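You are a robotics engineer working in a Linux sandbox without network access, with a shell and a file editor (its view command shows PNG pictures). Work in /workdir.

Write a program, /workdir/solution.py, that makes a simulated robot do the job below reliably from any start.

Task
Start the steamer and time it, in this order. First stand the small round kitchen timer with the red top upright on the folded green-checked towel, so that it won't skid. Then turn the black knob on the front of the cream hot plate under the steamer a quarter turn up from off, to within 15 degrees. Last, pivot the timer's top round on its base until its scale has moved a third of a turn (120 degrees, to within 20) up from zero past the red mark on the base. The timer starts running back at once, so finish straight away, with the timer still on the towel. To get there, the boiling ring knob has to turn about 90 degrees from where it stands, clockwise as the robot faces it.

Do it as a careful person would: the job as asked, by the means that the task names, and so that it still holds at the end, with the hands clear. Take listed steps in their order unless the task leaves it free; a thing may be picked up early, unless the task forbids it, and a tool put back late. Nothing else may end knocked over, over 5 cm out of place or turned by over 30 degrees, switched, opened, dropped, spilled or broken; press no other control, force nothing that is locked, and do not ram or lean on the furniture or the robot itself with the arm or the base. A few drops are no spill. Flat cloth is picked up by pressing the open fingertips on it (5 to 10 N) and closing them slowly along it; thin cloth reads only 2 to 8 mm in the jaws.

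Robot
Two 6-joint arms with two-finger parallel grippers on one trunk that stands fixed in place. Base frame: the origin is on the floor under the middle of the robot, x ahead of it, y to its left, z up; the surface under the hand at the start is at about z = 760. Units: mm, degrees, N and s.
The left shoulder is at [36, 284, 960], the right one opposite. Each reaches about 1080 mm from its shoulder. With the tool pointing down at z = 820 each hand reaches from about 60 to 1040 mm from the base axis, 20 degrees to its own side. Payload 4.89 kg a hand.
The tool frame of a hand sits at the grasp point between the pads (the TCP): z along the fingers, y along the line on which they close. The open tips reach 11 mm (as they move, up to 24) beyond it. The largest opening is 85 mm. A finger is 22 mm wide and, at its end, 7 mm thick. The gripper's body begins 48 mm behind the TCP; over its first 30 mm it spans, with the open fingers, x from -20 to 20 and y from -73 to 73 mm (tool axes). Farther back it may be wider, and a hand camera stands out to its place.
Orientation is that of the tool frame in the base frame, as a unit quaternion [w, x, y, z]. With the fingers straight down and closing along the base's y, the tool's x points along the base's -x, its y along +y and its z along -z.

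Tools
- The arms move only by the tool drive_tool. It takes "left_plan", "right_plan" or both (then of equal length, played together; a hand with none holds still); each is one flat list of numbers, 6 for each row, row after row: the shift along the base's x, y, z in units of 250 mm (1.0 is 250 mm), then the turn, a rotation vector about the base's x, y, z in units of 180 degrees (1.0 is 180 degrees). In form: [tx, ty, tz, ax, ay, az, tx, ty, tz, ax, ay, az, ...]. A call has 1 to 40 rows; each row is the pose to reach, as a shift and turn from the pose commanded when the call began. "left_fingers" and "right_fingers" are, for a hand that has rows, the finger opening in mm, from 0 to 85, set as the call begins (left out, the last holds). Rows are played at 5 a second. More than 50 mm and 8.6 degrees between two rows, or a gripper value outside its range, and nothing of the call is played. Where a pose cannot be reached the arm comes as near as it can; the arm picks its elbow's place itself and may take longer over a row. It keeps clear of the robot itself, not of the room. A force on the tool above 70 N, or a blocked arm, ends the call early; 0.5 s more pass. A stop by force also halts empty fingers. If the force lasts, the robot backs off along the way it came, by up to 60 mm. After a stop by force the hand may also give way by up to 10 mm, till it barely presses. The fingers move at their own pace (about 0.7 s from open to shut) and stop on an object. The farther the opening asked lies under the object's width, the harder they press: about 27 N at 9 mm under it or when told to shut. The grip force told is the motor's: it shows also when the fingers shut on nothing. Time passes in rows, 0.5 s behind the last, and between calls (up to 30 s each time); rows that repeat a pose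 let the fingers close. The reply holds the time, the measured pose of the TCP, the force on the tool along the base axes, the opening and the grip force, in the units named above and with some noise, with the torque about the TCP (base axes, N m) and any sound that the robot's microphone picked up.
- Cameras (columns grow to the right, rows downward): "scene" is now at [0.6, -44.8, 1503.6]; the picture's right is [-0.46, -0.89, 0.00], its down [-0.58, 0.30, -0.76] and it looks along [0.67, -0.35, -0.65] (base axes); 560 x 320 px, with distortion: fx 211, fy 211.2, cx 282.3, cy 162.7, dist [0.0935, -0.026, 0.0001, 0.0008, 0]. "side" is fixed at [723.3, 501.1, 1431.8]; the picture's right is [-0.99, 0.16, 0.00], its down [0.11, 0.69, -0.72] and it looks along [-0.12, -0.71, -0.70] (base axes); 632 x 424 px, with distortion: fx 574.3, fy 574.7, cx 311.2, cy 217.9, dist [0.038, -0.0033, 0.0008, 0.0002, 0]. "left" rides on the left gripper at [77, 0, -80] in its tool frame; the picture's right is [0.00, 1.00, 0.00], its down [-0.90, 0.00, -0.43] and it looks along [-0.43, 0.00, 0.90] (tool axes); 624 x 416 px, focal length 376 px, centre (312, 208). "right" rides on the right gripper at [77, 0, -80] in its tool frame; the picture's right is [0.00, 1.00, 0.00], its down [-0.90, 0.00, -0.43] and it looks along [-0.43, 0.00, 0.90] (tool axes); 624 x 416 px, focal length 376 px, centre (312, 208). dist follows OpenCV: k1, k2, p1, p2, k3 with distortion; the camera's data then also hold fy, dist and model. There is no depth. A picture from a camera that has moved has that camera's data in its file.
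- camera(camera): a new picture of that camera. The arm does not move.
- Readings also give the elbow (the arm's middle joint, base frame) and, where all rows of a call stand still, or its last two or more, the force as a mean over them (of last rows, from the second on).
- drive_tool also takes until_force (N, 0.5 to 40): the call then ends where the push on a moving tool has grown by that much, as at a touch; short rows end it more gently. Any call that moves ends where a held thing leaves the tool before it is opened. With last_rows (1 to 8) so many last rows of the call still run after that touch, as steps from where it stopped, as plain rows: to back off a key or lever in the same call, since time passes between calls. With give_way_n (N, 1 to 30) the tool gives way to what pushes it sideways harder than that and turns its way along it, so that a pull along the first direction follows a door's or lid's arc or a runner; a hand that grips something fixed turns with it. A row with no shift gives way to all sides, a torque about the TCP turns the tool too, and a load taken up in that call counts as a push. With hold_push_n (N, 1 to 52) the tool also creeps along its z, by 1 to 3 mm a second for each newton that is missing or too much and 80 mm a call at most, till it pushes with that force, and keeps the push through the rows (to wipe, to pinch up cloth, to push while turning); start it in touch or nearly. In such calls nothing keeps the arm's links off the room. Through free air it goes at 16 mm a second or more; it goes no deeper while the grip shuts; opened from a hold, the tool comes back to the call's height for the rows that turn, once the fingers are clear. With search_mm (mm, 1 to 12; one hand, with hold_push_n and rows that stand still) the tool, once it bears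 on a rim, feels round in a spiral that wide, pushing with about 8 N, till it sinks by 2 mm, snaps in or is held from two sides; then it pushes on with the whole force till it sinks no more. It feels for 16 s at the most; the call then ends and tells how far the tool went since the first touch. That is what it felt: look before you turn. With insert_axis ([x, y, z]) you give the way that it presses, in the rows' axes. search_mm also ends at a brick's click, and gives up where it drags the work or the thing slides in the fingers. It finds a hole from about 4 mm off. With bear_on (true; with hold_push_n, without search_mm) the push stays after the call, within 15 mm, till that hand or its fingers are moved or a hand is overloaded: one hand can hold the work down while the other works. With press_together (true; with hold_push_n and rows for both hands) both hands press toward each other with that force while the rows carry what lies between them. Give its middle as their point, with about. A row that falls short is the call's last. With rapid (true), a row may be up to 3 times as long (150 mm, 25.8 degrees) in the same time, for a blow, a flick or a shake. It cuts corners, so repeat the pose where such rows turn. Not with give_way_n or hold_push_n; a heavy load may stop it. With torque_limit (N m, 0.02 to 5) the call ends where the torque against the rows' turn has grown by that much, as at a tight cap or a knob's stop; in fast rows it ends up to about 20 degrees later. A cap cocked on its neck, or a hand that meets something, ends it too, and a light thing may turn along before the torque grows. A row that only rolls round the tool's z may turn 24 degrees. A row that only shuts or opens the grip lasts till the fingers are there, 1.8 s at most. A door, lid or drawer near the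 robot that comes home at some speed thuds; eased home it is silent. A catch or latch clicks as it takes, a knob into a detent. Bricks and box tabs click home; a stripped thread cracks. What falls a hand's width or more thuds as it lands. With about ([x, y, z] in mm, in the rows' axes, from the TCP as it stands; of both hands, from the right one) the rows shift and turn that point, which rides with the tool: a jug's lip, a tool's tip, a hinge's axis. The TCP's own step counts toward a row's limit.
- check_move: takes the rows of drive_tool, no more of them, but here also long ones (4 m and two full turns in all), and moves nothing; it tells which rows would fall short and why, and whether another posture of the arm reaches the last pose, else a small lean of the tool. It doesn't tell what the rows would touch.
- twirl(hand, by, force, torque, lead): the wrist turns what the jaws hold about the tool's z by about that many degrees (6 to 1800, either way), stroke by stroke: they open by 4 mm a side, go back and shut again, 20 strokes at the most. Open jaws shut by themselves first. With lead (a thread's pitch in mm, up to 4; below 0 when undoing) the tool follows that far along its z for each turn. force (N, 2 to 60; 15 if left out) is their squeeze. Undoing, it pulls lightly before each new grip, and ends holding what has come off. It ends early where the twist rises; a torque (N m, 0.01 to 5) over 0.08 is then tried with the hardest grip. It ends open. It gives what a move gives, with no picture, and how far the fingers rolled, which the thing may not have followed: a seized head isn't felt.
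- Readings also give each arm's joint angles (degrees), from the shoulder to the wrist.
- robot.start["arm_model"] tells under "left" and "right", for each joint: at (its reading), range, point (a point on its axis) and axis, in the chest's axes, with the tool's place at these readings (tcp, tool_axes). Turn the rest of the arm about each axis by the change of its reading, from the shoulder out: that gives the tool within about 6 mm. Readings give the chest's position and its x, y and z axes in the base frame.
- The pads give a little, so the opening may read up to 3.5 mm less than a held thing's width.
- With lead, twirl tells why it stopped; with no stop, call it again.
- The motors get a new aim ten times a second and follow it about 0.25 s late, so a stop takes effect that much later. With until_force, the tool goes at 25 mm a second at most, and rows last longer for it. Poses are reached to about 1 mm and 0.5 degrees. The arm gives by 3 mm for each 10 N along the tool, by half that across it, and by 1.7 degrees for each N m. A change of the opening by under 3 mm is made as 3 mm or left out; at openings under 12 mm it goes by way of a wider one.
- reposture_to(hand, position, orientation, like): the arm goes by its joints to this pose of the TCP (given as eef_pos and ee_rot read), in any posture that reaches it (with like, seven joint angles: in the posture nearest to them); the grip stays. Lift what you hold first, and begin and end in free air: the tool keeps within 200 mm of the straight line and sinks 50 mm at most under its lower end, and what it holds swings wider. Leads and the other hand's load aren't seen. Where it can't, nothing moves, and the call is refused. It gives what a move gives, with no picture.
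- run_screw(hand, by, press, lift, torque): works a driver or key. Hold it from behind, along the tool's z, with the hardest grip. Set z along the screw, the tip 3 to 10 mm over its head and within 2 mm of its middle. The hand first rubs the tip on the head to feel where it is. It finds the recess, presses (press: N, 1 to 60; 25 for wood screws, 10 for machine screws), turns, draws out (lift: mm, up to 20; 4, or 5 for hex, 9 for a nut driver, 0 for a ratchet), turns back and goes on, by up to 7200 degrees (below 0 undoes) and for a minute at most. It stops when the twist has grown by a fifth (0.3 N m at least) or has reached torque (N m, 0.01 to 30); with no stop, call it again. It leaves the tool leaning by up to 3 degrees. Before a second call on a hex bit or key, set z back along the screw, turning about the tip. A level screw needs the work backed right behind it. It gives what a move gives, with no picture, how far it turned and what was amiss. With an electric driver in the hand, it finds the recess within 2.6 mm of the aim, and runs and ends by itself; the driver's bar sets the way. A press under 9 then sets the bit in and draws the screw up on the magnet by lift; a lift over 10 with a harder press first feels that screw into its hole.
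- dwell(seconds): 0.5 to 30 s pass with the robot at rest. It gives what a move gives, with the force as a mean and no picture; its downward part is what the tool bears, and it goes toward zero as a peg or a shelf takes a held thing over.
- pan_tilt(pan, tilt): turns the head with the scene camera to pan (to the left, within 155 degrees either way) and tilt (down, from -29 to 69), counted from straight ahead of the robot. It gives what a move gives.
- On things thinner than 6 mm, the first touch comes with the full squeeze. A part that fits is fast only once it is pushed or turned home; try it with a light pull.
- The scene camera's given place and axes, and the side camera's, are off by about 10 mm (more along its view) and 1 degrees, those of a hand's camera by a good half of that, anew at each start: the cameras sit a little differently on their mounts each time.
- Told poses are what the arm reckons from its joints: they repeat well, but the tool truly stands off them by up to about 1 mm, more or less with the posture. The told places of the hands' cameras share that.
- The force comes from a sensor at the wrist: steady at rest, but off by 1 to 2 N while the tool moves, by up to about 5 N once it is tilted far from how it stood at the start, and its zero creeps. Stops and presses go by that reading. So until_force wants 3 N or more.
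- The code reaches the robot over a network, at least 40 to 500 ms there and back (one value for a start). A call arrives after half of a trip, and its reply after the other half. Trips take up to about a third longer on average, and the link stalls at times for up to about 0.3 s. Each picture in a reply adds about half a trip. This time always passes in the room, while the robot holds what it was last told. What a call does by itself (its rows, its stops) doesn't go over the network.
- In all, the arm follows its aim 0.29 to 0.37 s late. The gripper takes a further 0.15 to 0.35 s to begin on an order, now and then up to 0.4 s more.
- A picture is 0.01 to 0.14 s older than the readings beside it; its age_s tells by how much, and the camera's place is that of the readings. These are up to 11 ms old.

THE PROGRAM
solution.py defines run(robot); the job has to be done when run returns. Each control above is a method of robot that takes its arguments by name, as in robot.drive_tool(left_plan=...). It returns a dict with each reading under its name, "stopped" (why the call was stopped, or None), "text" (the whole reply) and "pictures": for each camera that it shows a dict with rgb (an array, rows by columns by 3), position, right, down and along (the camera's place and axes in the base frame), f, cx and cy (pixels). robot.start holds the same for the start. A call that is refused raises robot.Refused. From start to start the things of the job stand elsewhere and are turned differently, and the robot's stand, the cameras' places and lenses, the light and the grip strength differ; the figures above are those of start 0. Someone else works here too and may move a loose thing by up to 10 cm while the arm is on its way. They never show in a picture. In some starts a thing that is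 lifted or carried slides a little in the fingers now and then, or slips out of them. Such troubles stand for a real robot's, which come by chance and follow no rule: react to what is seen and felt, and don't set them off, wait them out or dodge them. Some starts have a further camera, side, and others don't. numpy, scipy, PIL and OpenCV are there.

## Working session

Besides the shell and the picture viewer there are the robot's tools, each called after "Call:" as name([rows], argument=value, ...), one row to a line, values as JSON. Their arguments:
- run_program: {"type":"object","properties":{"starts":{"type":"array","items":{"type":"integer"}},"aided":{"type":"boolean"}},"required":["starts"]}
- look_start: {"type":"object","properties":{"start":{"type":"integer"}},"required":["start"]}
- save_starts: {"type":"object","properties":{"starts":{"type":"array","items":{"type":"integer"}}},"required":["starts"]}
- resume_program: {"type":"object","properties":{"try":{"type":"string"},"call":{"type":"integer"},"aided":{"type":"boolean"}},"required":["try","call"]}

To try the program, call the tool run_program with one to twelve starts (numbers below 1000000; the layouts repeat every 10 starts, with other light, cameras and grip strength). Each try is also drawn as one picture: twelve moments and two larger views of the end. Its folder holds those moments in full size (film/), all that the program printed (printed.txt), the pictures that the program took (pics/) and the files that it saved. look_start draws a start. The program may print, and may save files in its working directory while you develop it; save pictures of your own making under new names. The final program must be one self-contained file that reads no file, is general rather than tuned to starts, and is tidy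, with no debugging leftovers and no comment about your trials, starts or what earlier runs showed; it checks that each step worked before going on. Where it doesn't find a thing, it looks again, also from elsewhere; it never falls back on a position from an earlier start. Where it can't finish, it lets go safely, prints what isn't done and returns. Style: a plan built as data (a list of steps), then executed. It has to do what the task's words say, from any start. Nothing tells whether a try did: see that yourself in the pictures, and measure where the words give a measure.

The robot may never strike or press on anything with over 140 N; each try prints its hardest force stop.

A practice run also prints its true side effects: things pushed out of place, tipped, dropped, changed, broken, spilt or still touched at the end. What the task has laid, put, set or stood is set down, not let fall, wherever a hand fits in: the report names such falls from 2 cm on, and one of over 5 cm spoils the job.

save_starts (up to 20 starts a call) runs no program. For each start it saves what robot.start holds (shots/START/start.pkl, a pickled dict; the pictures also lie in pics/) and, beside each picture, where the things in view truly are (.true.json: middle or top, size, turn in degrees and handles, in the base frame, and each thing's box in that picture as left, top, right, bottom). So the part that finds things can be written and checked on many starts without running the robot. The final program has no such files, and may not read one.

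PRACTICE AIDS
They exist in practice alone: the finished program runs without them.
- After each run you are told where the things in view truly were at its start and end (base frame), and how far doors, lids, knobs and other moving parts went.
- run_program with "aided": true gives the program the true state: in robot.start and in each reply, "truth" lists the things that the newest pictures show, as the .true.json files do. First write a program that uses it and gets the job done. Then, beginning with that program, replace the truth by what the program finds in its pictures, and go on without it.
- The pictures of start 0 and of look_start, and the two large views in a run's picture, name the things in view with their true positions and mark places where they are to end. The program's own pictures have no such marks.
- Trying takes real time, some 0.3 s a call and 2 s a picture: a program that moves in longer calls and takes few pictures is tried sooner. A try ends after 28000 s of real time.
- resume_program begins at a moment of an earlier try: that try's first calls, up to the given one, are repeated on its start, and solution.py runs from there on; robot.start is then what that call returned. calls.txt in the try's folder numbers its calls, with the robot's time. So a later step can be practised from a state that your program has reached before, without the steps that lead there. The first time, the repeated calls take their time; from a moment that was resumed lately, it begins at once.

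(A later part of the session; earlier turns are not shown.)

```bash
cd /workdir && cat dev/trace.py dev/prologue.py dev/scen1.py dev/off.py dev/sum.py; ls runs | tail -30
```

```text
# ======== development tracing (not part of the final program)
np.set_printoptions(precision=1, suppress=True, linewidth=200)
_J = {}
_call = Job.call
def _c(self, control, **a):
    r = _call(self, control, **a); _J['job'] = self; _J['n'] = _J.get('n', 0) + 1
    for t in r.get('truth') or []:
        o = _J.get(t['name'])
        if o and 'centre' in t and np.linalg.norm(np.subtract(o['centre'], t['centre'])) > 6 and t['name'] != 'dial' and not (t['name'] == 'kitchen timer' and self.worker.holds(62)): _p('MOVED', t['name'], o['centre'], t['centre'], t.get('tilt'))
        _J[t['name']] = t
    if control == 'camera':
        import pickle
        _J['cam'] = a['camera']
        pickle.dump(dict(pic=dict(r['pictures'][a['camera']], rgb=None), err={h.name: h.mount_error for h in self.hands}, state={k: v for k, v in self.state.items() if k not in ('pictures', 'arm_model')},
                         truth={k: v for k, v in _J.items() if isinstance(v, dict)}, plate=None if self.plate is None else tuple(self.plate)), open('c%03d.pkl' % _J['n'], 'wb'))
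    open('log.txt', 'a').write('--- %d %s %s\n%s\n' % (_J['n'], control, {k: (np.round(np.reshape(v, (-1, 6))[-1] * [250, 250, 250, 180, 180, 180], 1) if k.endswith('plan') else v) for k, v in a.items()}, r['text']))
    if r.get('stopped'): _p('STOP', r['stopped'][:80])
    for l in r['text'].split('\n'):
        if any(w in l for w in ('sound', 'heard', 'thud', 'click', 'short')): _p('TEXT', l[:150])
    return r
Job.call = _c
def _p(*a):
    s = ' '.join(str(x) for x in a)
    open('trace.txt', 'a').write('[%d %.0fs] %s\n' % (_J['n'], _J['job'].state['t'], s))
def _wrap(name, show):
    f = globals()[name]
    def g(*a, **k):
        r = f(*a, **k); _p(name, _J.get('cam'), show(r, *a)); return r
    globals()[name] = g
def _d(r, n, key='centre', off=0):
    if r is None or n not in _J: return r
    return '%s err %s' % (r, r - np.array(_J[n][key]) + off)
_wrap('find_timer', lambda r, *a: '%s tilt %s' % (_d(r, 'kitchen timer', off=17 * Z), _J.get('kitchen timer', {}).get('tilt')))
_wrap('find_towel', lambda r, *a: _d(r, 'folded tea towel', off=8 * Z))
_wrap('find_plate', lambda r, *a: r and (_d(r.position, 'boiling ring knob', 'pivot'), round(float(azimuth(r.axes[:, 0])), 1)))
_wrap('read_knob', lambda r, *a: (r[0] and float(r[0]), _J.get('boiling ring knob', {}).get('now'), _d(r[1].position, 'boiling ring knob', 'pivot')))
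_wrap('fit_camera_mount', lambda r, *a: (r[0], round(float(np.nanmean(r[1])), 2), int(np.isfinite(r[1]).sum())))
_wrap('read_scale', lambda r, *a: ([None if v is None else round(float(wrap(v)), 1) for v in r], 'true mark', 'dial' in _J and wrap(_J['kitchen timer']['yaw'] - 90), 'dial', _J.get('dial', {}).get('now')))
def _m(cls, name, show):
    f = getattr(cls, name)
    def g(self, *a, **k):
        r = f(self, *a, **k); _p(name, show(self, r, *a)); return r
    setattr(cls, name, g)
_m(Job, 'read_dial', lambda s, r, *a: np.array(s.dial))
_m(Job, 'twist_dial', lambda s, r, *a: (np.array(s.dial), s.worker.reading('wrist_force'), s.worker.reading('eef_pos')))
_m(Job, 'twist_knob', lambda s, r, *a: a)
_m(Hand, 'fingers', lambda s, r, *a: (s.name, a, s.reading('width'), s.reading('gripper_force'), s.reading('wrist_force'), s.reading('eef_pos')))
_m(Job, 'best_grip', lambda s, r, *a: (s.worker.name, r[1], round(float(azimuth(-r[0].axes[:, 0])))))


# ======== development prologue: rearrange things first (not part of the final program)
_run = run
def _true(n): return np.array(_J[n]['centre'], float)
def _drag(job, to):
    h = job.left; p = _true('folded tea towel'); ax = tool_down(h.bearing(p), 10)
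    h.fingers(30); h.move(Pose(at_height(p, 900), ax)); h.drive([Pose(at_height(p, 790), ax)], until_force=6)
    h.drive([Pose(at_height(to, h.pose.position[2]), ax)], step=12, hold_push_n=10)
    h.move(h.pose.shifted(130 * Z)); h.let_go()
def _move(job, to, tilt=0, drop=False, lying=False, yaw=0):
    h = job.left; p = at_height(_true('kitchen timer'), 798); ax = tool_down(h.bearing(p), tilt if not lying else 60)
    h.move(Pose(p, ax).back(130)); h.move(Pose(p, ax), step=15); h.fingers(0); h.move(h.pose.shifted(80 * Z))
    to = np.array(to, float); ax = tool_down(h.bearing(to) + yaw, tilt if not lying else -30)
    h.move(Pose(at_height(to, 860) - (40 * X if tilt > 30 else 0), ax)); h.move(Pose(at_height(to, 830), ax))
    if not drop: h.drive([Pose(at_height(to, 780), ax)], until_force=4)
    h.let_go(); h.move(h.pose.back(110))
def _offset(name, attr, d):
    f = getattr(Job, name); done = []
    def g(self):
        r = f(self)
        if not done: done.append(1); setattr(self, attr, getattr(self, attr) + np.array(d, float))
        return r
    setattr(Job, name, g)
class _Proxy:
    def __init__(s, r, st): s.r, s.start = r, st
    def __getattr__(s, k): return getattr(s.r, k)
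def run(robot):
    job = Job(robot)
    for t in robot.start['truth']: _J[t['name']] = t
    key = [665, 793, 606, 709, 614, 979, 701, 799, 817, 625].index(int(_true('kitchen timer')[0]))
    job.call('dwell', seconds=0.5); job.park(job.right)
    SCENARIOS[key](job)
    job.left.move(Pose(np.array([522, 203, 1013.]), DOWN))
    _p('PROLOGUE DONE', key)
    _run(_Proxy(robot, dict(job.state, pictures={})))
SCENARIOS = {
 0: lambda j: _drag(j, [700, -160]),
 1: lambda j: _drag(j, [630, -290]),
 2: lambda j: _move(j, [790, -160, 0], tilt=40),
 3: lambda j: _move(j, _true('folded tea towel') + 86 * compass(121.), drop=True),
 4: lambda j: _move(j, [750, 285, 0]),
 5: lambda j: _move(j, [620, -250, 0], tilt=15),
 6: lambda j: _move(j, _true('folded tea towel') + 95 * compass(103.), drop=True),
 7: lambda j: _offset('locate_timer', 'timer', (-60, 70, 0)),
 8: lambda j: _offset('locate_towel', 'towel', (-40, 90, 0)),
 9: lambda j: _move(j, [890, 215, 0]),
}
import sys,glob,pickle,json,os,re
sys.path.insert(0,'/workdir')
import numpy as np, cv2
import main as M
from main import *
np.set_printoptions(precision=1, suppress=True, linewidth=200)
class FakeJob:
    def __init__(s,d,pic): s.state=dict(d['state']); s.pic=pic; s.state['arm_model']={n:{'point':[[0,0,0]]} for n in('left','right')}
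    def call(s,c,camera): return {'pictures':{camera:s.pic}}
def shots(run):
    """yield (call no, cam, view, data)"""
    pk=sorted(glob.glob(run+'/c[0-9]*.pkl')); pn=[p for p in sorted(glob.glob(run+'/pics/*.png')) if not os.path.basename(p).startswith('000')]
    assert len(pk)==len(pn),(run,len(pk),len(pn))
    for a,b in zip(pk,pn):
        yield Shot(a,b)
class Shot:
    def __init__(s,a,b):
        s.n=int(os.path.basename(a)[1:-4]); s.cam=os.path.basename(b)[4:-4]; s.png=b; s.d=pickle.load(open(a,'rb'))
        s.truth=s.d['truth']; s.plate=None if s.d['plate'] is None else Pose(*s.d['plate']); s.state=s.d['state']
    def view(s,mask=True):
        pic=dict(s.d['pic'],rgb=cv2.imread(s.png)[:,:,::-1].copy())
        if s.cam in('left','right'):
            h=Hand(FakeJob(s.d,pic),s.cam); h.mount_error=s.d["err"][s.cam]; s.hand=h; return h.look() if mask else h.peek()
        return View(pic)
    def foot(s):
        t=s.truth.get('kitchen timer'); return t and np.array(t['centre'])-17*Z
def shot(run,n): return [s for s in shots(run) if s.n==n][0]
import sys,glob,re
for run in sorted(glob.glob(sys.argv[1])):
    L=open(run+'/trace.txt').read().split('\n')
    errs=[[float(x) for x in m.group(1).split()] for l in L for m in [re.search(r'find_timer (?:left|right).* err \[(.*)\]',l)] if m]
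    pl=[m.group(1) for l in L for m in [re.search(r'find_plate.* err (\[.*\])',l)] if m]
    print(run[5:], 'timer err max',[max(abs(e[i]) for e in errs) for i in range(3)] if errs else None,'plate',pl[-1:] ,'cal',[re.search(r'\), (.*)\)',l).group(1) for l in L if 'fit_cam' in l])
    for l in L:
        if 'MOVED' in l or ' None' in l and 'read_scale' not in l or 'TEXT' in l: print('    ',l[:130])
012_start111
012_start112
012_start113
012_start114
012_start115
012_start116
012_start117
012_start118
013_start110
013_start114
013_start116
013_start118
013_start120
013_start121
013_start122
013_start123
013_start124
013_start125
013_start126
013_start127
014_start130
014_start131
014_start132
014_start133
014_start134
014_start135
014_start136
014_start137
014_start138
014_start139
```

```bash
cd /workdir && cp main.py solution.py && python -c "import solution"; grep -n -i "stop\|PROLOGUE" runs/014_start130/trace.txt | head; grep -n "best_grip\|PROLOGUE" runs/014_start131/trace.txt
```

```text
2:[5 13s] STOP stopped in row 3 (left hand): the force on the tool changed by as much as was as
3:[6 14s] STOP stopped in row 3 (left hand): the force on the tool passed its limit at 70 N (th
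5:[9 20s] PROLOGUE DONE 0
27:[47 75s] STOP stopped in row 1 (left hand): the force on the tool changed by as much as was as
5:[9 24s] PROLOGUE DONE 1
10:[19 42s] best_grip ('left', 15, -39)
13:[24 55s] best_grip ('left', 0, -13)
15:[26 59s] best_grip ('left', 0, -15)
35:[61 104s] best_grip ('left', 15, -40)
46:[81 149s] best_grip ('left', 15, -40)
49:[83 154s] best_grip ('left', 0, -40)
```

Call:
run_program(starts=[200,201,202,203,204,205,206,207,208,209])

```text
start 200: the program ran to its end; ended at 137 s after 89 calls; force stops 0; side effects: none; picture: runs/015_start200/film.png
truly, at the start (base frame, mm): kitchen timer middle [665.0, 81.0, 777.0], turned 26.0 degrees; folded tea towel middle [607.0, -107.0, 768.0], turned -96.0 degrees; boiling ring knob middle [870.0, -160.0, 805.0], turned to 0.0 degrees (shut 0.0, open 165.0); dial middle [665.0, 81.0, 808.0], turned to 0.0 degrees (shut 0.0, open 355.0); dish cloth middle [794.0, -429.0, 774.0], its own corners [[708.0, -464.0, 761.0], [808.0, -326.0, 762.0], [894.0, -397.0, 761.0], [718.0, -528.0, 762.0]], 33% lying open; teaspoon middle [785.0, 215.0, 767.0], turned 7.0 degrees; cheese bowl middle [785.0, 348.0, 794.0], turned -50.0 degrees
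truly, at the end (base frame, mm): kitchen timer middle [607.0, -109.0, 794.0], turned 8.0 degrees; folded tea towel middle [607.0, -107.0, 768.0], turned -96.0 degrees; boiling ring knob middle [870.0, -160.0, 805.0], turned to 90.2 degrees (shut 0.0, open 165.0); dial middle [607.0, -109.0, 824.0], turned to 118.2 degrees (shut 0.0, open 355.0); dish cloth middle [794.0, -429.0, 774.0], its own corners [[708.0, -464.0, 761.0], [808.0, -326.0, 762.0], [894.0, -397.0, 761.0], [718.0, -528.0, 762.0]], 33% lying open; teaspoon middle [785.0, 215.0, 767.0], turned 7.0 degrees
truly, parts that move: boiling ring knob turns from 0 (shut) to 165 (open) degrees: 0 at the start, 0 to 90.5 on the way, 90.2 at the end; dial turns from 0 (shut) to 355 (open) degrees: 0 at the start, 0 to 125 on the way, 118.2 at the end
The timer stands on the towel and runs, and the hot plate is on.

start 201: the program ran to its end; ended at 135 s after 91 calls; force stops 0; side effects: none; picture: runs/015_start201/film.png
truly, at the start (base frame, mm): kitchen timer middle [793.0, 84.0, 777.0], turned 118.0 degrees; folded tea towel middle [619.0, -186.0, 768.0], turned -156.0 degrees; boiling ring knob middle [920.0, -160.0, 805.0], turned to 0.0 degrees (shut 0.0, open 165.0); dial middle [793.0, 84.0, 808.0], turned to 0.0 degrees (shut 0.0, open 355.0); cheese bowl middle [835.0, 348.0, 794.0], turned -50.0 degrees; teaspoon middle [835.0, 215.0, 767.0], turned 7.0 degrees; dish cloth middle [844.0, -429.0, 774.0], its own corners [[758.0, -463.0, 761.0], [858.0, -326.0, 762.0], [944.0, -396.0, 761.0], [769.0, -528.0, 762.0]], 33% lying open
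truly, at the end (base frame, mm): kitchen timer middle [619.0, -184.0, 794.0], turned 97.0 degrees; folded tea towel middle [619.0, -186.0, 768.0], turned -156.0 degrees; boiling ring knob middle [920.0, -160.0, 805.0], turned to 89.9 degrees (shut 0.0, open 165.0); dial middle [619.0, -184.0, 824.0], turned to 124.2 degrees (shut 0.0, open 355.0); dish cloth middle [844.0, -429.0, 774.0], its own corners [[758.0, -463.0, 761.0], [858.0, -326.0, 762.0], [944.0, -396.0, 761.0], [769.0, -528.0, 762.0]], 33% lying open
truly, parts that move: boiling ring knob turns from 0 (shut) to 165 (open) degrees: 0 at the start, 0 to 89.9 on the way, 89.9 at the end; dial turns from 0 (shut) to 355 (open) degrees: 0 at the start, 0 to 126.9 on the way, 124.2 at the end
The timer stands on the towel and runs, and the hot plate is on.

start 202: the program ran to its end; ended at 129 s after 81 calls; force stops 0; side effects: none; picture: runs/015_start202/film.png
truly, at the start (base frame, mm): kitchen timer middle [606.0, 111.0, 777.0], turned -83.0 degrees; folded tea towel middle [563.0, -151.0, 768.0], turned 124.0 degrees; boiling ring knob middle [870.0, -160.0, 805.0], turned to 0.0 degrees (shut 0.0, open 165.0); dial middle [606.0, 111.0, 808.0], turned to 0.0 degrees (shut 0.0, open 355.0); cheese bowl middle [785.0, 348.0, 794.0], turned -50.0 degrees; teaspoon middle [785.0, 215.0, 767.0], turned 7.0 degrees; dish cloth middle [794.0, -429.0, 774.0], its own corners [[708.0, -464.0, 761.0], [808.0, -326.0, 762.0], [894.0, -397.0, 761.0], [718.0, -528.0, 762.0]], 33% lying open; fully topped muffin tin middle [952.0, 448.0, 776.0], turned 127.0 degrees
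truly, at the end (base frame, mm): kitchen timer middle [563.0, -153.0, 794.0], turned -105.0 degrees; folded tea towel middle [563.0, -151.0, 768.0], turned 124.0 degrees; boiling ring knob middle [870.0, -160.0, 805.0], turned to 90.6 degrees (shut 0.0, open 165.0); dial middle [563.0, -153.0, 824.0], turned to 123.4 degrees (shut 0.0, open 355.0); dish cloth middle [794.0, -429.0, 774.0], its own corners [[708.0, -464.0, 761.0], [808.0, -326.0, 762.0], [894.0, -397.0, 761.0], [718.0, -528.0, 762.0]], 33% lying open
truly, parts that move: boiling ring knob turns from 0 (shut) to 165 (open) degrees: 0 at the start, 0 to 90.6 on the way, 90.6 at the end; dial turns from 0 (shut) to 355 (open) degrees: 0 at the start, 0 to 126.4 on the way, 123.4 at the end
The timer stands on the towel and runs, and the hot plate is on.

start 203: the program ran to its end; ended at 140 s after 79 calls; force stops 0; side effects: none; picture: runs/015_start203/film.png
truly, at the start (base frame, mm): kitchen timer middle [709.0, 191.0, 777.0], turned -81.0 degrees; folded tea towel middle [617.0, 33.0, 768.0], turned 121.0 degrees; boiling ring knob middle [920.0, -160.0, 805.0], turned to 0.0 degrees (shut 0.0, open 165.0); dial middle [709.0, 191.0, 808.0], turned to 0.0 degrees (shut 0.0, open 355.0); cheese bowl middle [835.0, 348.0, 794.0], turned -50.0 degrees; teaspoon middle [835.0, 215.0, 767.0], turned 7.0 degrees; dish cloth middle [844.0, -429.0, 774.0], its own corners [[758.0, -464.0, 761.0], [858.0, -326.0, 762.0], [944.0, -397.0, 761.0], [768.0, -528.0, 762.0]], 33% lying open
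truly, at the end (base frame, mm): kitchen timer middle [618.0, 31.0, 794.0], turned -94.0 degrees; folded tea towel middle [617.0, 33.0, 768.0], turned 121.0 degrees; boiling ring knob middle [920.0, -160.0, 805.0], turned to 89.6 degrees (shut 0.0, open 165.0); dial middle [618.0, 31.0, 824.0], turned to 124.2 degrees (shut 0.0, open 355.0); teaspoon middle [835.0, 215.0, 767.0], turned 7.0 degrees; dish cloth middle [844.0, -429.0, 774.0], its own corners [[758.0, -464.0, 761.0], [858.0, -326.0, 762.0], [944.0, -397.0, 761.0], [768.0, -528.0, 762.0]], 33% lying open; cheese bowl middle [835.0, 348.0, 794.0], turned -50.0 degrees
truly, parts that move: boiling ring knob turns from 0 (shut) to 165 (open) degrees: 0 at the start, 0 to 89.6 on the way, 89.6 at the end; dial turns from 0 (shut) to 355 (open) degrees: 0 at the start, 0 to 127.5 on the way, 124.2 at the end
The timer stands on the towel and runs, and the hot plate is on.

start 204: the program ran to its end; ended at 146 s after 83 calls; force stops 0; side effects: none; picture: runs/015_start204/film.png
truly, at the start (base frame, mm): kitchen timer middle [614.0, 247.0, 777.0], turned -103.0 degrees; folded tea towel middle [598.0, -47.0, 768.0], turned -1.0 degrees; boiling ring knob middle [920.0, -160.0, 805.0], turned to 0.0 degrees (shut 0.0, open 165.0); dial middle [614.0, 247.0, 808.0], turned to 0.0 degrees (shut 0.0, open 355.0); cheese bowl middle [835.0, 348.0, 794.0], turned -50.0 degrees; teaspoon middle [835.0, 215.0, 767.0], turned 7.0 degrees
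truly, at the end (base frame, mm): kitchen timer middle [599.0, -49.0, 794.0], turned -131.0 degrees; folded tea towel middle [598.0, -47.0, 768.0], turned -1.0 degrees; boiling ring knob middle [920.0, -160.0, 805.0], turned to 89.7 degrees (shut 0.0, open 165.0); dial middle [599.0, -49.0, 824.0], turned to 121.9 degrees (shut 0.0, open 355.0); dish cloth middle [844.0, -429.0, 774.0], its own corners [[758.0, -464.0, 761.0], [858.0, -326.0, 762.0], [944.0, -397.0, 761.0], [768.0, -528.0, 762.0]], 33% lying open; teaspoon middle [835.0, 215.0, 767.0], turned 7.0 degrees
truly, parts that move: boiling ring knob turns from 0 (shut) to 165 (open) degrees: 0 at the start, 0 to 89.7 on the way, 89.7 at the end; dial turns from 0 (shut) to 355 (open) degrees: 0 at the start, 0 to 125.4 on the way, 121.9 at the end
The timer stands on the towel and runs, and the hot plate is on.

start 205: the program ran to its end; ended at 145 s after 91 calls; force stops 0; side effects: none; picture: runs/015_start205/film.png
truly, at the start (base frame, mm): kitchen timer middle [979.0, 148.0, 777.0], turned 180.0 degrees; folded tea towel middle [668.0, 60.0, 768.0], turned 69.0 degrees; boiling ring knob middle [970.0, -160.0, 805.0], turned to 0.0 degrees (shut 0.0, open 165.0); dial middle [979.0, 148.0, 808.0], turned to 0.0 degrees (shut 0.0, open 355.0); cheese bowl middle [885.0, 348.0, 794.0], turned -50.0 degrees; teaspoon middle [885.0, 215.0, 767.0], turned 7.0 degrees; dish cloth middle [894.0, -430.0, 774.0], its own corners [[808.0, -464.0, 761.0], [908.0, -326.0, 762.0], [994.0, -397.0, 761.0], [818.0, -528.0, 762.0]], 33% lying open
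truly, at the end (base frame, mm): kitchen timer middle [673.0, 59.0, 794.0], turned 168.0 degrees; folded tea towel middle [668.0, 60.0, 768.0], turned 69.0 degrees; boiling ring knob middle [970.0, -160.0, 805.0], turned to 89.8 degrees (shut 0.0, open 165.0); dial middle [673.0, 59.0, 824.0], turned to 123.6 degrees (shut 0.0, open 355.0); teaspoon middle [885.0, 215.0, 767.0], turned 7.0 degrees; cheese bowl middle [885.0, 348.0, 794.0], turned -50.0 degrees; dish cloth middle [894.0, -430.0, 774.0], its own corners [[808.0, -464.0, 761.0], [908.0, -326.0, 762.0], [994.0, -397.0, 761.0], [818.0, -528.0, 762.0]], 33% lying open
truly, parts that move: boiling ring knob turns from 0 (shut) to 165 (open) degrees: 0 at the start, 0 to 89.8 on the way, 89.8 at the end; dial turns from 0 (shut) to 355 (open) degrees: 0 at the start, 0 to 126.7 on the way, 123.6 at the end
The timer stands on the towel and runs, and the hot plate is on.

start 206: the program ran to its end; ended at 155 s after 102 calls; force stops 0; side effects: none; picture: runs/015_start206/film.png
truly, at the start (base frame, mm): kitchen timer middle [701.0, 159.0, 777.0], turned 45.0 degrees; folded tea towel middle [651.0, -56.0, 768.0], turned 13.0 degrees; boiling ring knob middle [970.0, -160.0, 805.0], turned to 0.0 degrees (shut 0.0, open 165.0); dial middle [701.0, 159.0, 808.0], turned to 0.0 degrees (shut 0.0, open 355.0); dish cloth middle [894.0, -430.0, 774.0], its own corners [[808.0, -464.0, 761.0], [908.0, -326.0, 762.0], [994.0, -397.0, 761.0], [818.0, -528.0, 762.0]], 33% lying open; cheese bowl middle [885.0, 348.0, 794.0], turned -50.0 degrees; teaspoon middle [885.0, 215.0, 767.0], turned 7.0 degrees
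truly, at the end (base frame, mm): kitchen timer middle [654.0, -57.0, 794.0], turned 24.0 degrees; folded tea towel middle [651.0, -56.0, 768.0], turned 13.0 degrees; boiling ring knob middle [970.0, -160.0, 805.0], turned to 89.5 degrees (shut 0.0, open 165.0); dial middle [654.0, -57.0, 824.0], turned to 125.2 degrees (shut 0.0, open 355.0); dish cloth middle [894.0, -430.0, 774.0], its own corners [[808.0, -464.0, 761.0], [908.0, -326.0, 762.0], [994.0, -397.0, 761.0], [818.0, -528.0, 762.0]], 33% lying open; teaspoon middle [885.0, 215.0, 767.0], turned 7.0 degrees
truly, parts that move: boiling ring knob turns from 0 (shut) to 165 (open) degrees: 0 at the start, 0 to 89.5 on the way, 89.5 at the end; dial turns from 0 (shut) to 355 (open) degrees: 0 at the start, 0 to 127.9 on the way, 125.2 at the end
The timer stands on the towel and runs, and the hot plate is on.

start 207: the program ran to its end; ended at 148 s after 87 calls; force stops 0; side effects: none; picture: runs/015_start207/film.png
truly, at the start (base frame, mm): kitchen timer middle [799.0, 120.0, 777.0], turned 68.0 degrees; folded tea towel middle [676.0, -74.0, 768.0], turned 54.0 degrees; boiling ring knob middle [870.0, -160.0, 805.0], turned to 0.0 degrees (shut 0.0, open 165.0); dial middle [799.0, 120.0, 808.0], turned to 0.0 degrees (shut 0.0, open 355.0); cheese bowl middle [785.0, 348.0, 794.0], turned -50.0 degrees; teaspoon middle [785.0, 215.0, 767.0], turned 7.0 degrees; dish cloth middle [794.0, -429.0, 774.0], its own corners [[708.0, -464.0, 761.0], [808.0, -326.0, 762.0], [894.0, -397.0, 761.0], [718.0, -528.0, 762.0]], 33% lying open
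truly, at the end (base frame, mm): kitchen timer middle [677.0, -76.0, 794.0], turned 50.0 degrees; folded tea towel middle [676.0, -74.0, 768.0], turned 54.0 degrees; boiling ring knob middle [870.0, -160.0, 805.0], turned to 90.3 degrees (shut 0.0, open 165.0); dial middle [677.0, -76.0, 824.0], turned to 119.3 degrees (shut 0.0, open 355.0); dish cloth middle [794.0, -429.0, 774.0], its own corners [[708.0, -464.0, 761.0], [808.0, -326.0, 762.0], [894.0, -397.0, 761.0], [718.0, -528.0, 762.0]], 33% lying open; teaspoon middle [785.0, 215.0, 767.0], turned 7.0 degrees; steamer pot middle [1060.0, -160.0, 961.0], turned -90.0 degrees; lower steamer tray middle [1060.0, -160.0, 1090.0], turned -90.0 degrees; boiling ring middle [1060.0, -160.0, 809.0], turned -90.0 degrees
truly, parts that move: boiling ring knob turns from 0 (shut) to 165 (open) degrees: 0 at the start, 0 to 90.3 on the way, 90.3 at the end; dial turns from 0 (shut) to 355 (open) degrees: 0 at the start, 0 to 122.5 on the way, 119.3 at the end
The timer stands on the towel and runs, and the hot plate is on.

start 208: the program ran to its end; ended at 123 s after 77 calls; force stops 0; side effects: none; picture: runs/015_start208/film.png
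truly, at the start (base frame, mm): kitchen timer middle [817.0, -65.0, 777.0], turned -68.0 degrees; folded tea towel middle [645.0, -126.0, 768.0], turned 120.0 degrees; boiling ring knob middle [920.0, -160.0, 805.0], turned to 0.0 degrees (shut 0.0, open 165.0); dial middle [817.0, -65.0, 808.0], turned to 0.0 degrees (shut 0.0, open 355.0); dish cloth middle [844.0, -429.0, 774.0], its own corners [[758.0, -463.0, 761.0], [858.0, -326.0, 762.0], [944.0, -396.0, 761.0], [769.0, -528.0, 762.0]], 33% lying open; teaspoon middle [835.0, 215.0, 767.0], turned 7.0 degrees; cheese bowl middle [835.0, 348.0, 794.0], turned -50.0 degrees
truly, at the end (base frame, mm): kitchen timer middle [643.0, -125.0, 794.0], turned -78.0 degrees; folded tea towel middle [645.0, -126.0, 768.0], turned 120.0 degrees; boiling ring knob middle [920.0, -160.0, 805.0], turned to 90.7 degrees (shut 0.0, open 165.0); dial middle [643.0, -125.0, 824.0], turned to 123.5 degrees (shut 0.0, open 355.0); dish cloth middle [844.0, -429.0, 774.0], its own corners [[758.0, -463.0, 761.0], [858.0, -326.0, 762.0], [944.0, -396.0, 761.0], [769.0, -528.0, 762.0]], 33% lying open; teaspoon middle [835.0, 215.0, 767.0], turned 7.0 degrees
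truly, parts that move: boiling ring knob turns from 0 (shut) to 165 (open) degrees: 0 at the start, 0 to 90.7 on the way, 90.7 at the end; dial turns from 0 (shut) to 355 (open) degrees: 0 at the start, 0 to 126.4 on the way, 123.5 at the end
The timer stands on the towel and runs, and the hot plate is on.

start 209: the program ran to its end; ended at 163 s after 85 calls; force stops 0; side effects: none; picture: runs/015_start209/film.png
truly, at the start (base frame, mm): kitchen timer middle [625.0, 199.0, 777.0], turned 129.0 degrees; folded tea towel middle [579.0, -50.0, 768.0], turned 103.0 degrees; boiling ring knob middle [870.0, -160.0, 805.0], turned to 0.0 degrees (shut 0.0, open 165.0); dial middle [625.0, 199.0, 808.0], turned to 0.0 degrees (shut 0.0, open 355.0); cheese bowl middle [785.0, 348.0, 794.0], turned -50.0 degrees; teaspoon middle [785.0, 215.0, 767.0], turned 7.0 degrees; dish cloth middle [794.0, -429.0, 774.0], its own corners [[708.0, -464.0, 761.0], [808.0, -326.0, 762.0], [894.0, -397.0, 761.0], [718.0, -528.0, 762.0]], 33% lying open
truly, at the end (base frame, mm): kitchen timer middle [580.0, -51.0, 794.0], turned 104.0 degrees; folded tea towel middle [579.0, -50.0, 768.0], turned 103.0 degrees; boiling ring knob middle [870.0, -160.0, 805.0], turned to 90.4 degrees (shut 0.0, open 165.0); dial middle [580.0, -51.0, 824.0], turned to 123.3 degrees (shut 0.0, open 355.0); dish cloth middle [794.0, -429.0, 774.0], its own corners [[708.0, -464.0, 761.0], [808.0, -326.0, 762.0], [894.0, -397.0, 761.0], [718.0, -528.0, 762.0]], 33% lying open; teaspoon middle [785.0, 215.0, 767.0], turned 7.0 degrees
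truly, parts that move: boiling ring knob turns from 0 (shut) to 165 (open) degrees: 0 at the start, 0 to 90.4 on the way, 90.4 at the end; dial turns from 0 (shut) to 355 (open) degrees: 0 at the start, 0 to 127.1 on the way, 123.3 at the end
The timer stands on the towel and runs, and the hot plate is on.
```

```bash
cd /workdir && cp main.py dev/main_v1_10of10.py; grep -l "slipped\|sliding" runs/*/printed.txt; for r in $(grep -l "slipped\|sliding" runs/01*/printed.txt); do d=$(dirname $r); echo == $d; cat $r | cut -c1-150; done; echo; cat runs/014_start133/trace.txt | cut -c1-170 | head -40
```

```text
runs/009_start0/printed.txt
runs/012_start110/printed.txt
runs/012_start114/printed.txt
runs/012_start118/printed.txt
runs/013_start110/printed.txt
runs/014_start138/printed.txt
== runs/012_start110
Trying to stand the timer upright on the towel: the timer slipped out of the fingers.
The timer stands on the towel and runs, and the hot plate is on.
== runs/012_start114
Trying to stand the timer upright on the towel: the timer slipped out of the fingers.
Trying to stand the timer upright on the towel: the towel is no longer where it was.
Trying to stand the timer upright on the towel: the towel is nowhere to be seen.
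Trying to stand the timer upright on the towel: the towel is nowhere to be seen.
Trying to stand the timer upright on the towel: the towel is nowhere to be seen.
Trying to stand the timer upright on the towel: the towel is nowhere to be seen.
Trying to stand the timer upright on the towel: the towel is nowhere to be seen.
Not done: stand the timer upright on the towel; turn the knob a quarter turn up from off; wind the timer a third of a turn.
== runs/012_start118
Trying to stand the timer upright on the towel: the timer slipped out of the fingers.
The timer stands on the towel and runs, and the hot plate is on.
== runs/013_start110
Trying to stand the timer upright on the towel: the timer slipped in the fingers.
Trying to stand the timer upright on the towel: the timer slipped in the fingers.
The timer stands on the towel and runs, and the hot plate is on.
== runs/014_start138
Trying to stand the timer upright on the towel: the timer slipped out of the fingers.
Trying to stand the timer upright on the towel: the timer slipped out of the fingers.
The timer stands on the towel and runs, and the hot plate is on.

[5 12s] fingers ('left', (0,), 62.1, 43.2, [0.7, -0.6, 0.6], [709.5, 190.9, 798.3])
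[9 18s] MOVED kitchen timer [572.0, 107.0, 809.0] [571.0, 107.0, 788.0] 27
[9 18s] fingers ('left', (85.0,), 85.1, 0.0, [0.3, -0.9, 0.1], [572.4, 107.4, 829.7])
[11 22s] PROLOGUE DONE 3
[13 25s] fit_camera_mount left (array([-1.5, -0.7,  0.4,  0.3,  0.7,  0.1]), 0.99, 72)
[15 27s] fit_camera_mount right (array([-5.6,  2. ,  8.9,  0. , -0.4, -0.2]), 0.99, 67)
[18 34s] find_plate right ('[ 930.6 -160.7  804.1] err [ 1.6 -0.7 -0.9]', 0.1)
[21 39s] find_towel scene [606.  36. 760.] err [-11.   3.   0.]
[21 39s] best_grip ('left', 0, -24)
[23 43s] find_towel left [618.  32. 760.] err [ 1. -1.  0.]
[26 49s] find_timer scene None tilt 27
[28 50s] find_timer scene None tilt 27
[30 53s] find_timer scene None tilt 27
[30 53s] best_grip ('left', 0, -20)
[32 56s] find_timer left None tilt 27
[32 56s] best_grip ('left', 0, 7)
[34 59s] find_timer left [561.3 123.3 763.3] err [-9.7 16.3 -7.7] tilt 27
[34 59s] best_grip ('left', 0, -17)
[36 62s] find_timer left None tilt 27
[36 62s] best_grip ('left', 0, -39)
[38 65s] find_timer left None tilt 27
[40 74s] best_grip ('right', 0, -13)
[42 76s] find_timer right None tilt 27
[42 76s] best_grip ('right', 15, 28)
[44 81s] find_timer right None tilt 27
[45 86s] best_grip ('left', 0, 5)
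[47 89s] find_timer left None tilt 27
[47 89s] best_grip ('left', 15, -31)
[49 93s] find_timer left None tilt 27
[50 98s] best_grip ('right', 0, -9)
[52 100s] find_timer right None tilt 27
[52 100s] best_grip ('right', 30, 23)
[54 105s] find_timer right None tilt 27
[55 110s] best_grip ('left', 15, 4)
[56 114s] MOVED anthurium leaf [1190.0, 627.0, 930.0] [1162.0, 696.0, 1012.0] None
[57 114s] MOVED anthurium leaf [1162.0, 696.0, 1012.0] [1190.0, 627.0, 930.0] None
[57 114s] MOVED anthurium leaf [1190.0, 627.0, 930.0] [1162.0, 696.0, 1012.0] None
[57 114s] find_timer left None tilt 27
[57 114s] best_grip ('left', 45, -25)
[59 118s] find_timer left None tilt 27
```

```bash
cd /workdir && cat runs/014_start136/trace.txt | cut -c1-170 | head -40; cat runs/014_start136/printed.txt; cat runs/014_start138/trace.txt | cut -c1-170 | head -70
```

```text
[5 11s] fingers ('left', (0,), 62.0, 33.5, [-0.4, -0.5, 0.1], [701.4, 158.8, 798.6])
[9 18s] MOVED kitchen timer [629.0, 37.0, 808.0] [627.0, 38.0, 786.0] 21
[9 18s] fingers ('left', (85.0,), 85.3, 0.1, [-0.4, -0.2, 0.2], [629.3, 36.8, 829.8])
[11 22s] PROLOGUE DONE 6
[13 25s] fit_camera_mount left (array([-4.9, -1.5, -0.3,  0.3, -0.1,  0.6]), 1.0, 72)
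[15 27s] fit_camera_mount right (array([ 2.3,  0.6, -7.1,  0.6, -0.3, -0.5]), 0.97, 72)
[18 35s] find_plate right ('[ 981.  -159.   804.8] err [ 2.   1.  -0.2]', -0.1)
[21 40s] find_towel scene [638. -32. 760.] err [-13.  25.   0.]
[21 40s] best_grip ('left', 0, -27)
[23 44s] find_towel left [654. -56. 760.] err [3. 1. 0.]
[26 50s] find_timer scene None tilt 21
[28 52s] find_timer scene [611.   69.7 757.5] err [-16.   30.7 -11.5] tilt 21
[28 52s] best_grip ('left', 0, -21)
[30 56s] find_timer left None tilt 21
[32 59s] find_timer scene None tilt 21
[32 59s] best_grip ('left', 0, -20)
[34 61s] find_timer left None tilt 21
[34 61s] best_grip ('left', 0, 7)
[36 64s] find_timer left None tilt 21
[36 64s] best_grip ('left', 0, -39)
[38 68s] find_timer left [625.2  55.7 773.2] err [-1.8 16.7  4.2] tilt 21
[38 68s] best_grip ('left', 0, -21)
[40 71s] find_timer left [625.   49.9 767.1] err [-2.  10.9 -1.9] tilt 21
[40 71s] best_grip ('left', 0, -22)
[43 75s] find_timer left None tilt 21
[44 78s] best_grip ('left', 0, -29)
[46 80s] find_towel left [654. -56. 760.] err [3. 1. 0.]
[46 80s] best_grip ('left', 0, -22)
[48 82s] find_timer left None tilt 21
[51 88s] find_timer scene [618.   71.9 759.3] err [-9.  32.9 -9.7] tilt 21
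[51 88s] best_grip ('left', 0, -20)
[53 92s] find_timer left [625.1  49.6 766.9] err [-1.9 10.6 -2.1] tilt 21
[53 92s] best_grip ('left', 0, -22)
[56 96s] find_timer left None tilt 21
[57 98s] best_grip ('left', 0, -29)
[59 100s] find_towel left [654. -56. 760.] err [3. 1. 0.]
[59 100s] best_grip ('left', 0, -22)
[61 103s] find_timer left None tilt 21
[64 108s] find_timer scene None tilt 21
[66 110s] find_timer scene None tilt 21
Trying to stand the timer upright on the towel: the timer is no longer where it was.
Trying to stand the timer upright on the towel: the timer is no longer where it was.
Trying to stand the timer upright on the towel: the timer is no longer where it was.
Trying to stand the timer upright on the towel: the timer is nowhere to be seen.
Trying to stand the timer upright on the towel: the timer is nowhere to be seen.
Trying to stand the timer upright on the towel: the timer is no longer where it was.
Trying to stand the timer upright on the towel: the timer is no longer where it was.
Not done: stand the timer upright on the towel; turn the knob a quarter turn up from off; wind the timer a third of a turn.
[3 5s] PROLOGUE DONE 8
[5 8s] fit_camera_mount left (array([-0.2,  4.5,  3.4,  0.5,  0.5, -0.1]), 1.0, 68)
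[7 10s] fit_camera_mount right (array([-4.3, -1.3,  8.5, -0.1,  0.2,  0.2]), 0.99, 67)
[10 17s] find_plate right ('[ 929.5 -158.4  805.9] err [0.5 1.6 0.9]', -0.0)
[13 22s] find_towel scene [ 674. -128.  760.] err [29. -2.  0.]
[13 22s] best_grip ('left', 0, -32)
[15 27s] find_towel left [ 642. -124.  760.] err [-3.  2.  0.]
[18 33s] find_timer scene [856.5 -64.7 761.5] err [39.5  0.3  1.5] tilt 0
[18 33s] best_grip ('left', 15, -23)
[20 38s] find_timer left [815.4 -65.4 758. ] err [-1.6 -0.4 -2. ] tilt 0
[20 38s] best_grip ('left', 15, -24)
[23 41s] find_timer left [816.3 -64.9 759.5] err [-0.7  0.1 -0.5] tilt 0
[25 46s] find_timer left [815.9 -64.6 760.5] err [-1.1  0.4  0.5] tilt 0
[26 48s] fingers ('left', (0,), 61.3, 28.5, [-0.2, 1.3, 0.9], [816.7, -65.1, 798.0])
[28 50s] find_timer left [815.5 -64.1 796.6] err [-1.5  0.9  0.6] tilt 0
[30 52s] find_timer left [785.5 -59.7 789.5] err [-1.5  0.3  1.5] tilt 0
[31 54s] MOVED kitchen timer [787.0, -60.0, 805.0] [751.0, -53.0, 777.0] 0
[32 54s] find_timer left None tilt 0
[33 55s] STOP stopped in row 3 (left hand): the held thing left the tool; the commanded pose i
[35 58s] fingers ('left', (85.0,), 85.3, 0.1, [0.3, 1.1, 0.6], [743.4, -50.0, 980.2])
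[35 58s] best_grip ('left', 0, -29)
[37 60s] find_towel left [ 642. -124.  760.] err [-3.  2.  0.]
[37 60s] best_grip ('left', 0, -33)
[39 62s] find_towel left [ 642. -124.  760.] err [-3.  2.  0.]
[39 62s] best_grip ('left', 0, -25)
[41 65s] find_timer left [748.8 -52.7 758.4] err [-2.2  0.3 -1.6] tilt 0
[41 65s] best_grip ('left', 0, -25)
[44 68s] find_timer left [749.4 -52.4 759.7] err [-1.6  0.6 -0.3] tilt 0
[46 73s] find_timer left [749.5 -51.9 761. ] err [-1.5  1.1  1. ] tilt 0
[47 76s] fingers ('left', (0,), 61.6, 29.1, [-0.4, 0.0, 0.2], [749.7, -52.8, 798.1])
[49 78s] find_timer left None tilt 0
[50 79s] STOP stopped in row 1 (left hand): the force on the tool changed by as much as was as
[51 81s] fingers ('left', (85.0,), 85.3, 0.1, [-0.2, 0.2, -0.1], [749.7, -52.5, 833.8])
[53 84s] best_grip ('left', 0, -33)
[55 86s] find_towel left [ 642. -124.  760.] err [-3.  2.  0.]
[55 86s] best_grip ('left', 0, -25)
[57 89s] find_timer left [748.9 -53.2 758.7] err [-2.1 -0.2 -1.3] tilt 0
[57 89s] best_grip ('left', 0, -25)
[60 92s] find_timer left [749.8 -53.  759.6] err [-1.2  0.  -0.4] tilt 0
[62 97s] find_timer left [749.5 -52.7 761. ] err [-1.5  0.3  1. ] tilt 0
[63 99s] fingers ('left', (0,), 61.3, 28.2, [0.3, -0.1, 0.4], [750.0, -53.1, 798.0])
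[65 101s] find_timer left [749.1 -52.8 796.9] err [-0.9  0.2  1.9] tilt 0
[67 103s] find_timer left [729.  -66.4 794.5] err [-1.   0.6  1.5] tilt 0
[69 104s] find_timer left [708.6 -80.3 795.5] err [-1.4  0.7  1.5] tilt 0
[71 106s] find_timer left [687.5 -93.5 794.6] err [-1.5  0.5  0.6] tilt 0
[73 108s] find_timer left [ 665.  -109.   795.7] err [-2.   1.   1.7] tilt 0
[75 110s] find_timer left [ 642.6 -123.9  793.4] err [-0.4  0.1  0.4] tilt 0
[75 110s] find_towel left [ 646. -128.  760.] err [ 1. -2.  0.]
[76 112s] STOP stopped in row 1 (left hand): the force on the tool changed by as much as was as
[77 114s] fingers ('left', (85.0,), 85.3, 0.1, [-0.1, 0.0, 0.3], [643.0, -124.0, 815.0])
[78 115s] best_grip ('left', 0, -33)
[80 117s] find_timer left [ 641.7 -123.9  777.1] err [-2.3  0.1  0.1] tilt 0
[80 117s] find_towel left [ 642. -124.  760.] err [-3.  2.  0.]
[83 125s] find_plate right ('[ 929.  -159.4  805.1] err [-0.   0.6  0.1]', -0.1)
[84 128s] fingers ('right', (30.0,), 29.7, 0.2, [-2.0, -0.4, 3.4], [779.4, -158.6, 910.5])
[86 130s] read_knob right (np.float64(0.0), 0.0, '[ 929.  -160.4  805.1] err [-0.  -0.4  0.1]')
[89 138s] fingers ('right', (8.0,), 11.1, 17.1, [-2.5, -0.9, 2.5], [890.9, -163.4, 811.7])
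[91 144s] fingers ('right', (30.0,), 30.0, 0.2, [-1.8, -0.6, 2.1], [890.8, -163.5, 812.0])
[92 146s] twist_knob ((10, 18), np.float64(0.0))
[94 149s] read_knob right (90.0, 90.3, '[ 929.  -159.9  805.1] err [-0.   0.1  0.1]')
[96 154s] fingers ('right', (85.0,), 85.3, 0.1, [-1.1, -1.5, 1.6], [848.5, -170.1, 915.4])
[98 159s] best_grip ('left', 0, -33)
[100 163s] find_timer left [ 641.6 -123.5  777.2] err [-2.4  0.5  0.2] tilt 0
[100 163s] find_towel left [ 642. -124.  760.] err [-3.  2.  0.]
[100 163s] best_grip ('left', 0, -33)
[103 166s] find_timer left [ 642.7 -123.6  776.9] err [-1.3  0.4 -0.1] tilt 0
[105 170s] find_timer left [ 643.  -124.   776.1] err [-1.   0.  -0.9] tilt 0
[105 170s] find_timer left [ 643.  -124.   776.1] err [-1.   0.  -0.9] tilt 0
[105 170s] read_scale left ([None, 131.9], 'true mark', -168.0, 'dial', 0.3)
[107 172s] find_timer left [ 643.3 -123.8  776.6] err [-0.7  0.2 -0.4] tilt 0
```

```bash
cd /workdir && for d in runs/012_* runs/013_*; do echo -n "$d "; grep -m1 "find_timer left \[" $d/trace.txt | cut -c1-100; done; ls runs/015_start206; cat runs/015_start206/calls.txt | cut -c1-140 | sed -n 18,50p
```

```text
runs/012_start107 [18 37s] find_timer left [795.5 121.2 760. ] err [-3.5  1.2 -0. ] tilt 0
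runs/012_start108 [18 33s] find_timer left [817.3 -65.5 756. ] err [ 0.3 -0.5 -4. ] tilt 0
runs/012_start109 [18 33s] find_timer left [622.9 199.  761.3] err [-2.1  0.   1.3] tilt 0
runs/012_start110 [18 34s] find_timer left [663.5  81.4 760.5] err [-1.5  0.4  0.5] tilt 0
runs/012_start111 [18 35s] find_timer left [792.3  83.1 758.2] err [-0.7 -0.9 -1.8] tilt 0
runs/012_start112 [18 32s] find_timer left [605.5 111.  757.5] err [-0.5 -0.  -2.5] tilt 0
runs/012_start113 [18 30s] find_timer left [708.2 191.7 759.8] err [-0.8  0.7 -0.2] tilt 0
runs/012_start114 [18 33s] find_timer left [613.9 246.9 760.1] err [-0.1 -0.1  0.1] tilt 0
runs/012_start115 [18 31s] find_timer left [977.8 146.5 759.8] err [-1.2 -1.5 -0.2] tilt 0
runs/012_start116 runs/012_start117 [18 33s] find_timer left [796.4 120.3 759.5] err [-2.6  0.3 -0.5] tilt 0
runs/012_start118 [18 38s] find_timer left [815.6 -64.6 759.5] err [-1.4  0.4 -0.5] tilt 0
runs/013_start110 [18 33s] find_timer left [663.6  81.5 760.7] err [-1.4  0.5  0.7] tilt 0
runs/013_start114 [18 33s] find_timer left [613.6 247.  760.2] err [-0.4 -0.   0.2] tilt 0
runs/013_start116 [18 36s] find_timer left [700.2 158.5 760.7] err [-0.8 -0.5  0.7] tilt 0
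runs/013_start118 [18 38s] find_timer left [815.7 -65.1 759.6] err [-1.3 -0.1 -0.4] tilt 0
runs/013_start120 [18 38s] find_timer left [664.2  80.9 760. ] err [-0.8 -0.1  0. ] tilt 0
runs/013_start121 [18 33s] find_timer left [792.4  84.8 762.2] err [-0.6  0.8  2.2] tilt 0
runs/013_start122 [18 33s] find_timer left [604.5 111.6 761.6] err [-1.5  0.6  1.6] tilt 0
runs/013_start123 [18 30s] find_timer left [707.8 191.5 762.6] err [-1.2  0.5  2.6] tilt 0
runs/013_start124 [18 29s] find_timer left [612.9 247.5 759.8] err [-1.1  0.5 -0.2] tilt 0
runs/013_start125 [18 31s] find_timer left [977.8 148.7 760.6] err [-1.2  0.7  0.6] tilt 0
runs/013_start126 [18 31s] find_timer left [698.3 158.9 761.6] err [-2.7 -0.1  1.6] tilt 0
runs/013_start127 [18 35s] find_timer left [795.7 119.9 761.5] err [-3.3 -0.1  1.5] tilt 0
calls.txt
film
film.png
pics
printed.txt
solution.py
18 32.1 s camera
19 33.8 s drive_tool
20 35.1 s drive_tool
21 35.2 s camera
22 39.7 s drive_tool
23 39.8 s camera
24 42.1 s drive_tool
25 43.4 s drive_tool
26 43.5 s camera
27 45.0 s drive_tool
28 45.1 s camera
29 46.7 s drive_tool
30 46.8 s camera
31 48.2 s drive_tool
32 48.3 s camera
33 49.7 s drive_tool
34 49.8 s camera
35 51.2 s drive_tool
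36 51.3 s camera
37 52.8 s drive_tool
38 52.9 s camera
39 54.4 s drive_tool
40 54.5 s camera
41 55.9 s drive_tool
42 56.0 s camera
43 58.1 s drive_tool
44 59.4 s drive_tool
45 61.1 s drive_tool
46 62.9 s drive_tool
47 63.0 s camera
48 67.7 s drive_tool
49 71.0 s drive_tool
50 71.1 s camera
```

```bash
cd /workdir && cat mont.py; ls runs/014_start133/pics | head -20; ls runs/014_start136/pics | head -20; python - <<'E'
import cv2,numpy as np,glob
a=sorted(glob.glob('runs/014_start133/pics/*left.png'));b=sorted(glob.glob('runs/014_start136/pics/*left.png'))
ims=[cv2.imread(p) for p in [a[2],a[3],a[5],b[2],b[3],b[7]]]
cv2.imwrite('m.png',np.vstack([np.hstack(ims[:3]),np.hstack(ims[3:])]))
E
```

```text
import pickle,cv2,numpy as np,sys
def mont(ims,cols,path):
    h=max(i.shape[0] for i in ims);w=max(i.shape[1] for i in ims)
    rows=(len(ims)+cols-1)//cols
    M=np.zeros((rows*h,cols*w,3),np.uint8)
    for k,i in enumerate(ims):
        M[k//cols*h:k//cols*h+i.shape[0],k%cols*w:k%cols*w+i.shape[1]]=i
    cv2.imwrite(path,M[:,:,::-1])
if __name__=='__main__':
    D=[pickle.load(open(f'shots/{s}/start.pkl','rb')) for s in range(10)]
    mont([d['pictures']['scene']['rgb'] for d in D],3,'m_scene.png')
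    mont([d['pictures'][c]['rgb'] for d in D[1:5] for c in('left','right')],2,'m_hand.png')
000_left.json
000_left.png
000_right.json
000_right.png
000_scene.json
000_scene.png
000_side.json
000_side.png
017_left.json
017_left.png
019_right.json
019_right.png
023_right.json
023_right.png
027_scene.json
027_scene.png
029_left.json
029_left.png
033_scene.json
033_scene.png
000_left.json
000_left.png
000_right.json
000_right.png
000_scene.json
000_scene.png
000_side.json
000_side.png
017_left.json
017_left.png
019_right.json
019_right.png
023_right.json
023_right.png
027_scene.json
027_scene.png
029_left.json
029_left.png
033_scene.json
033_scene.png
```

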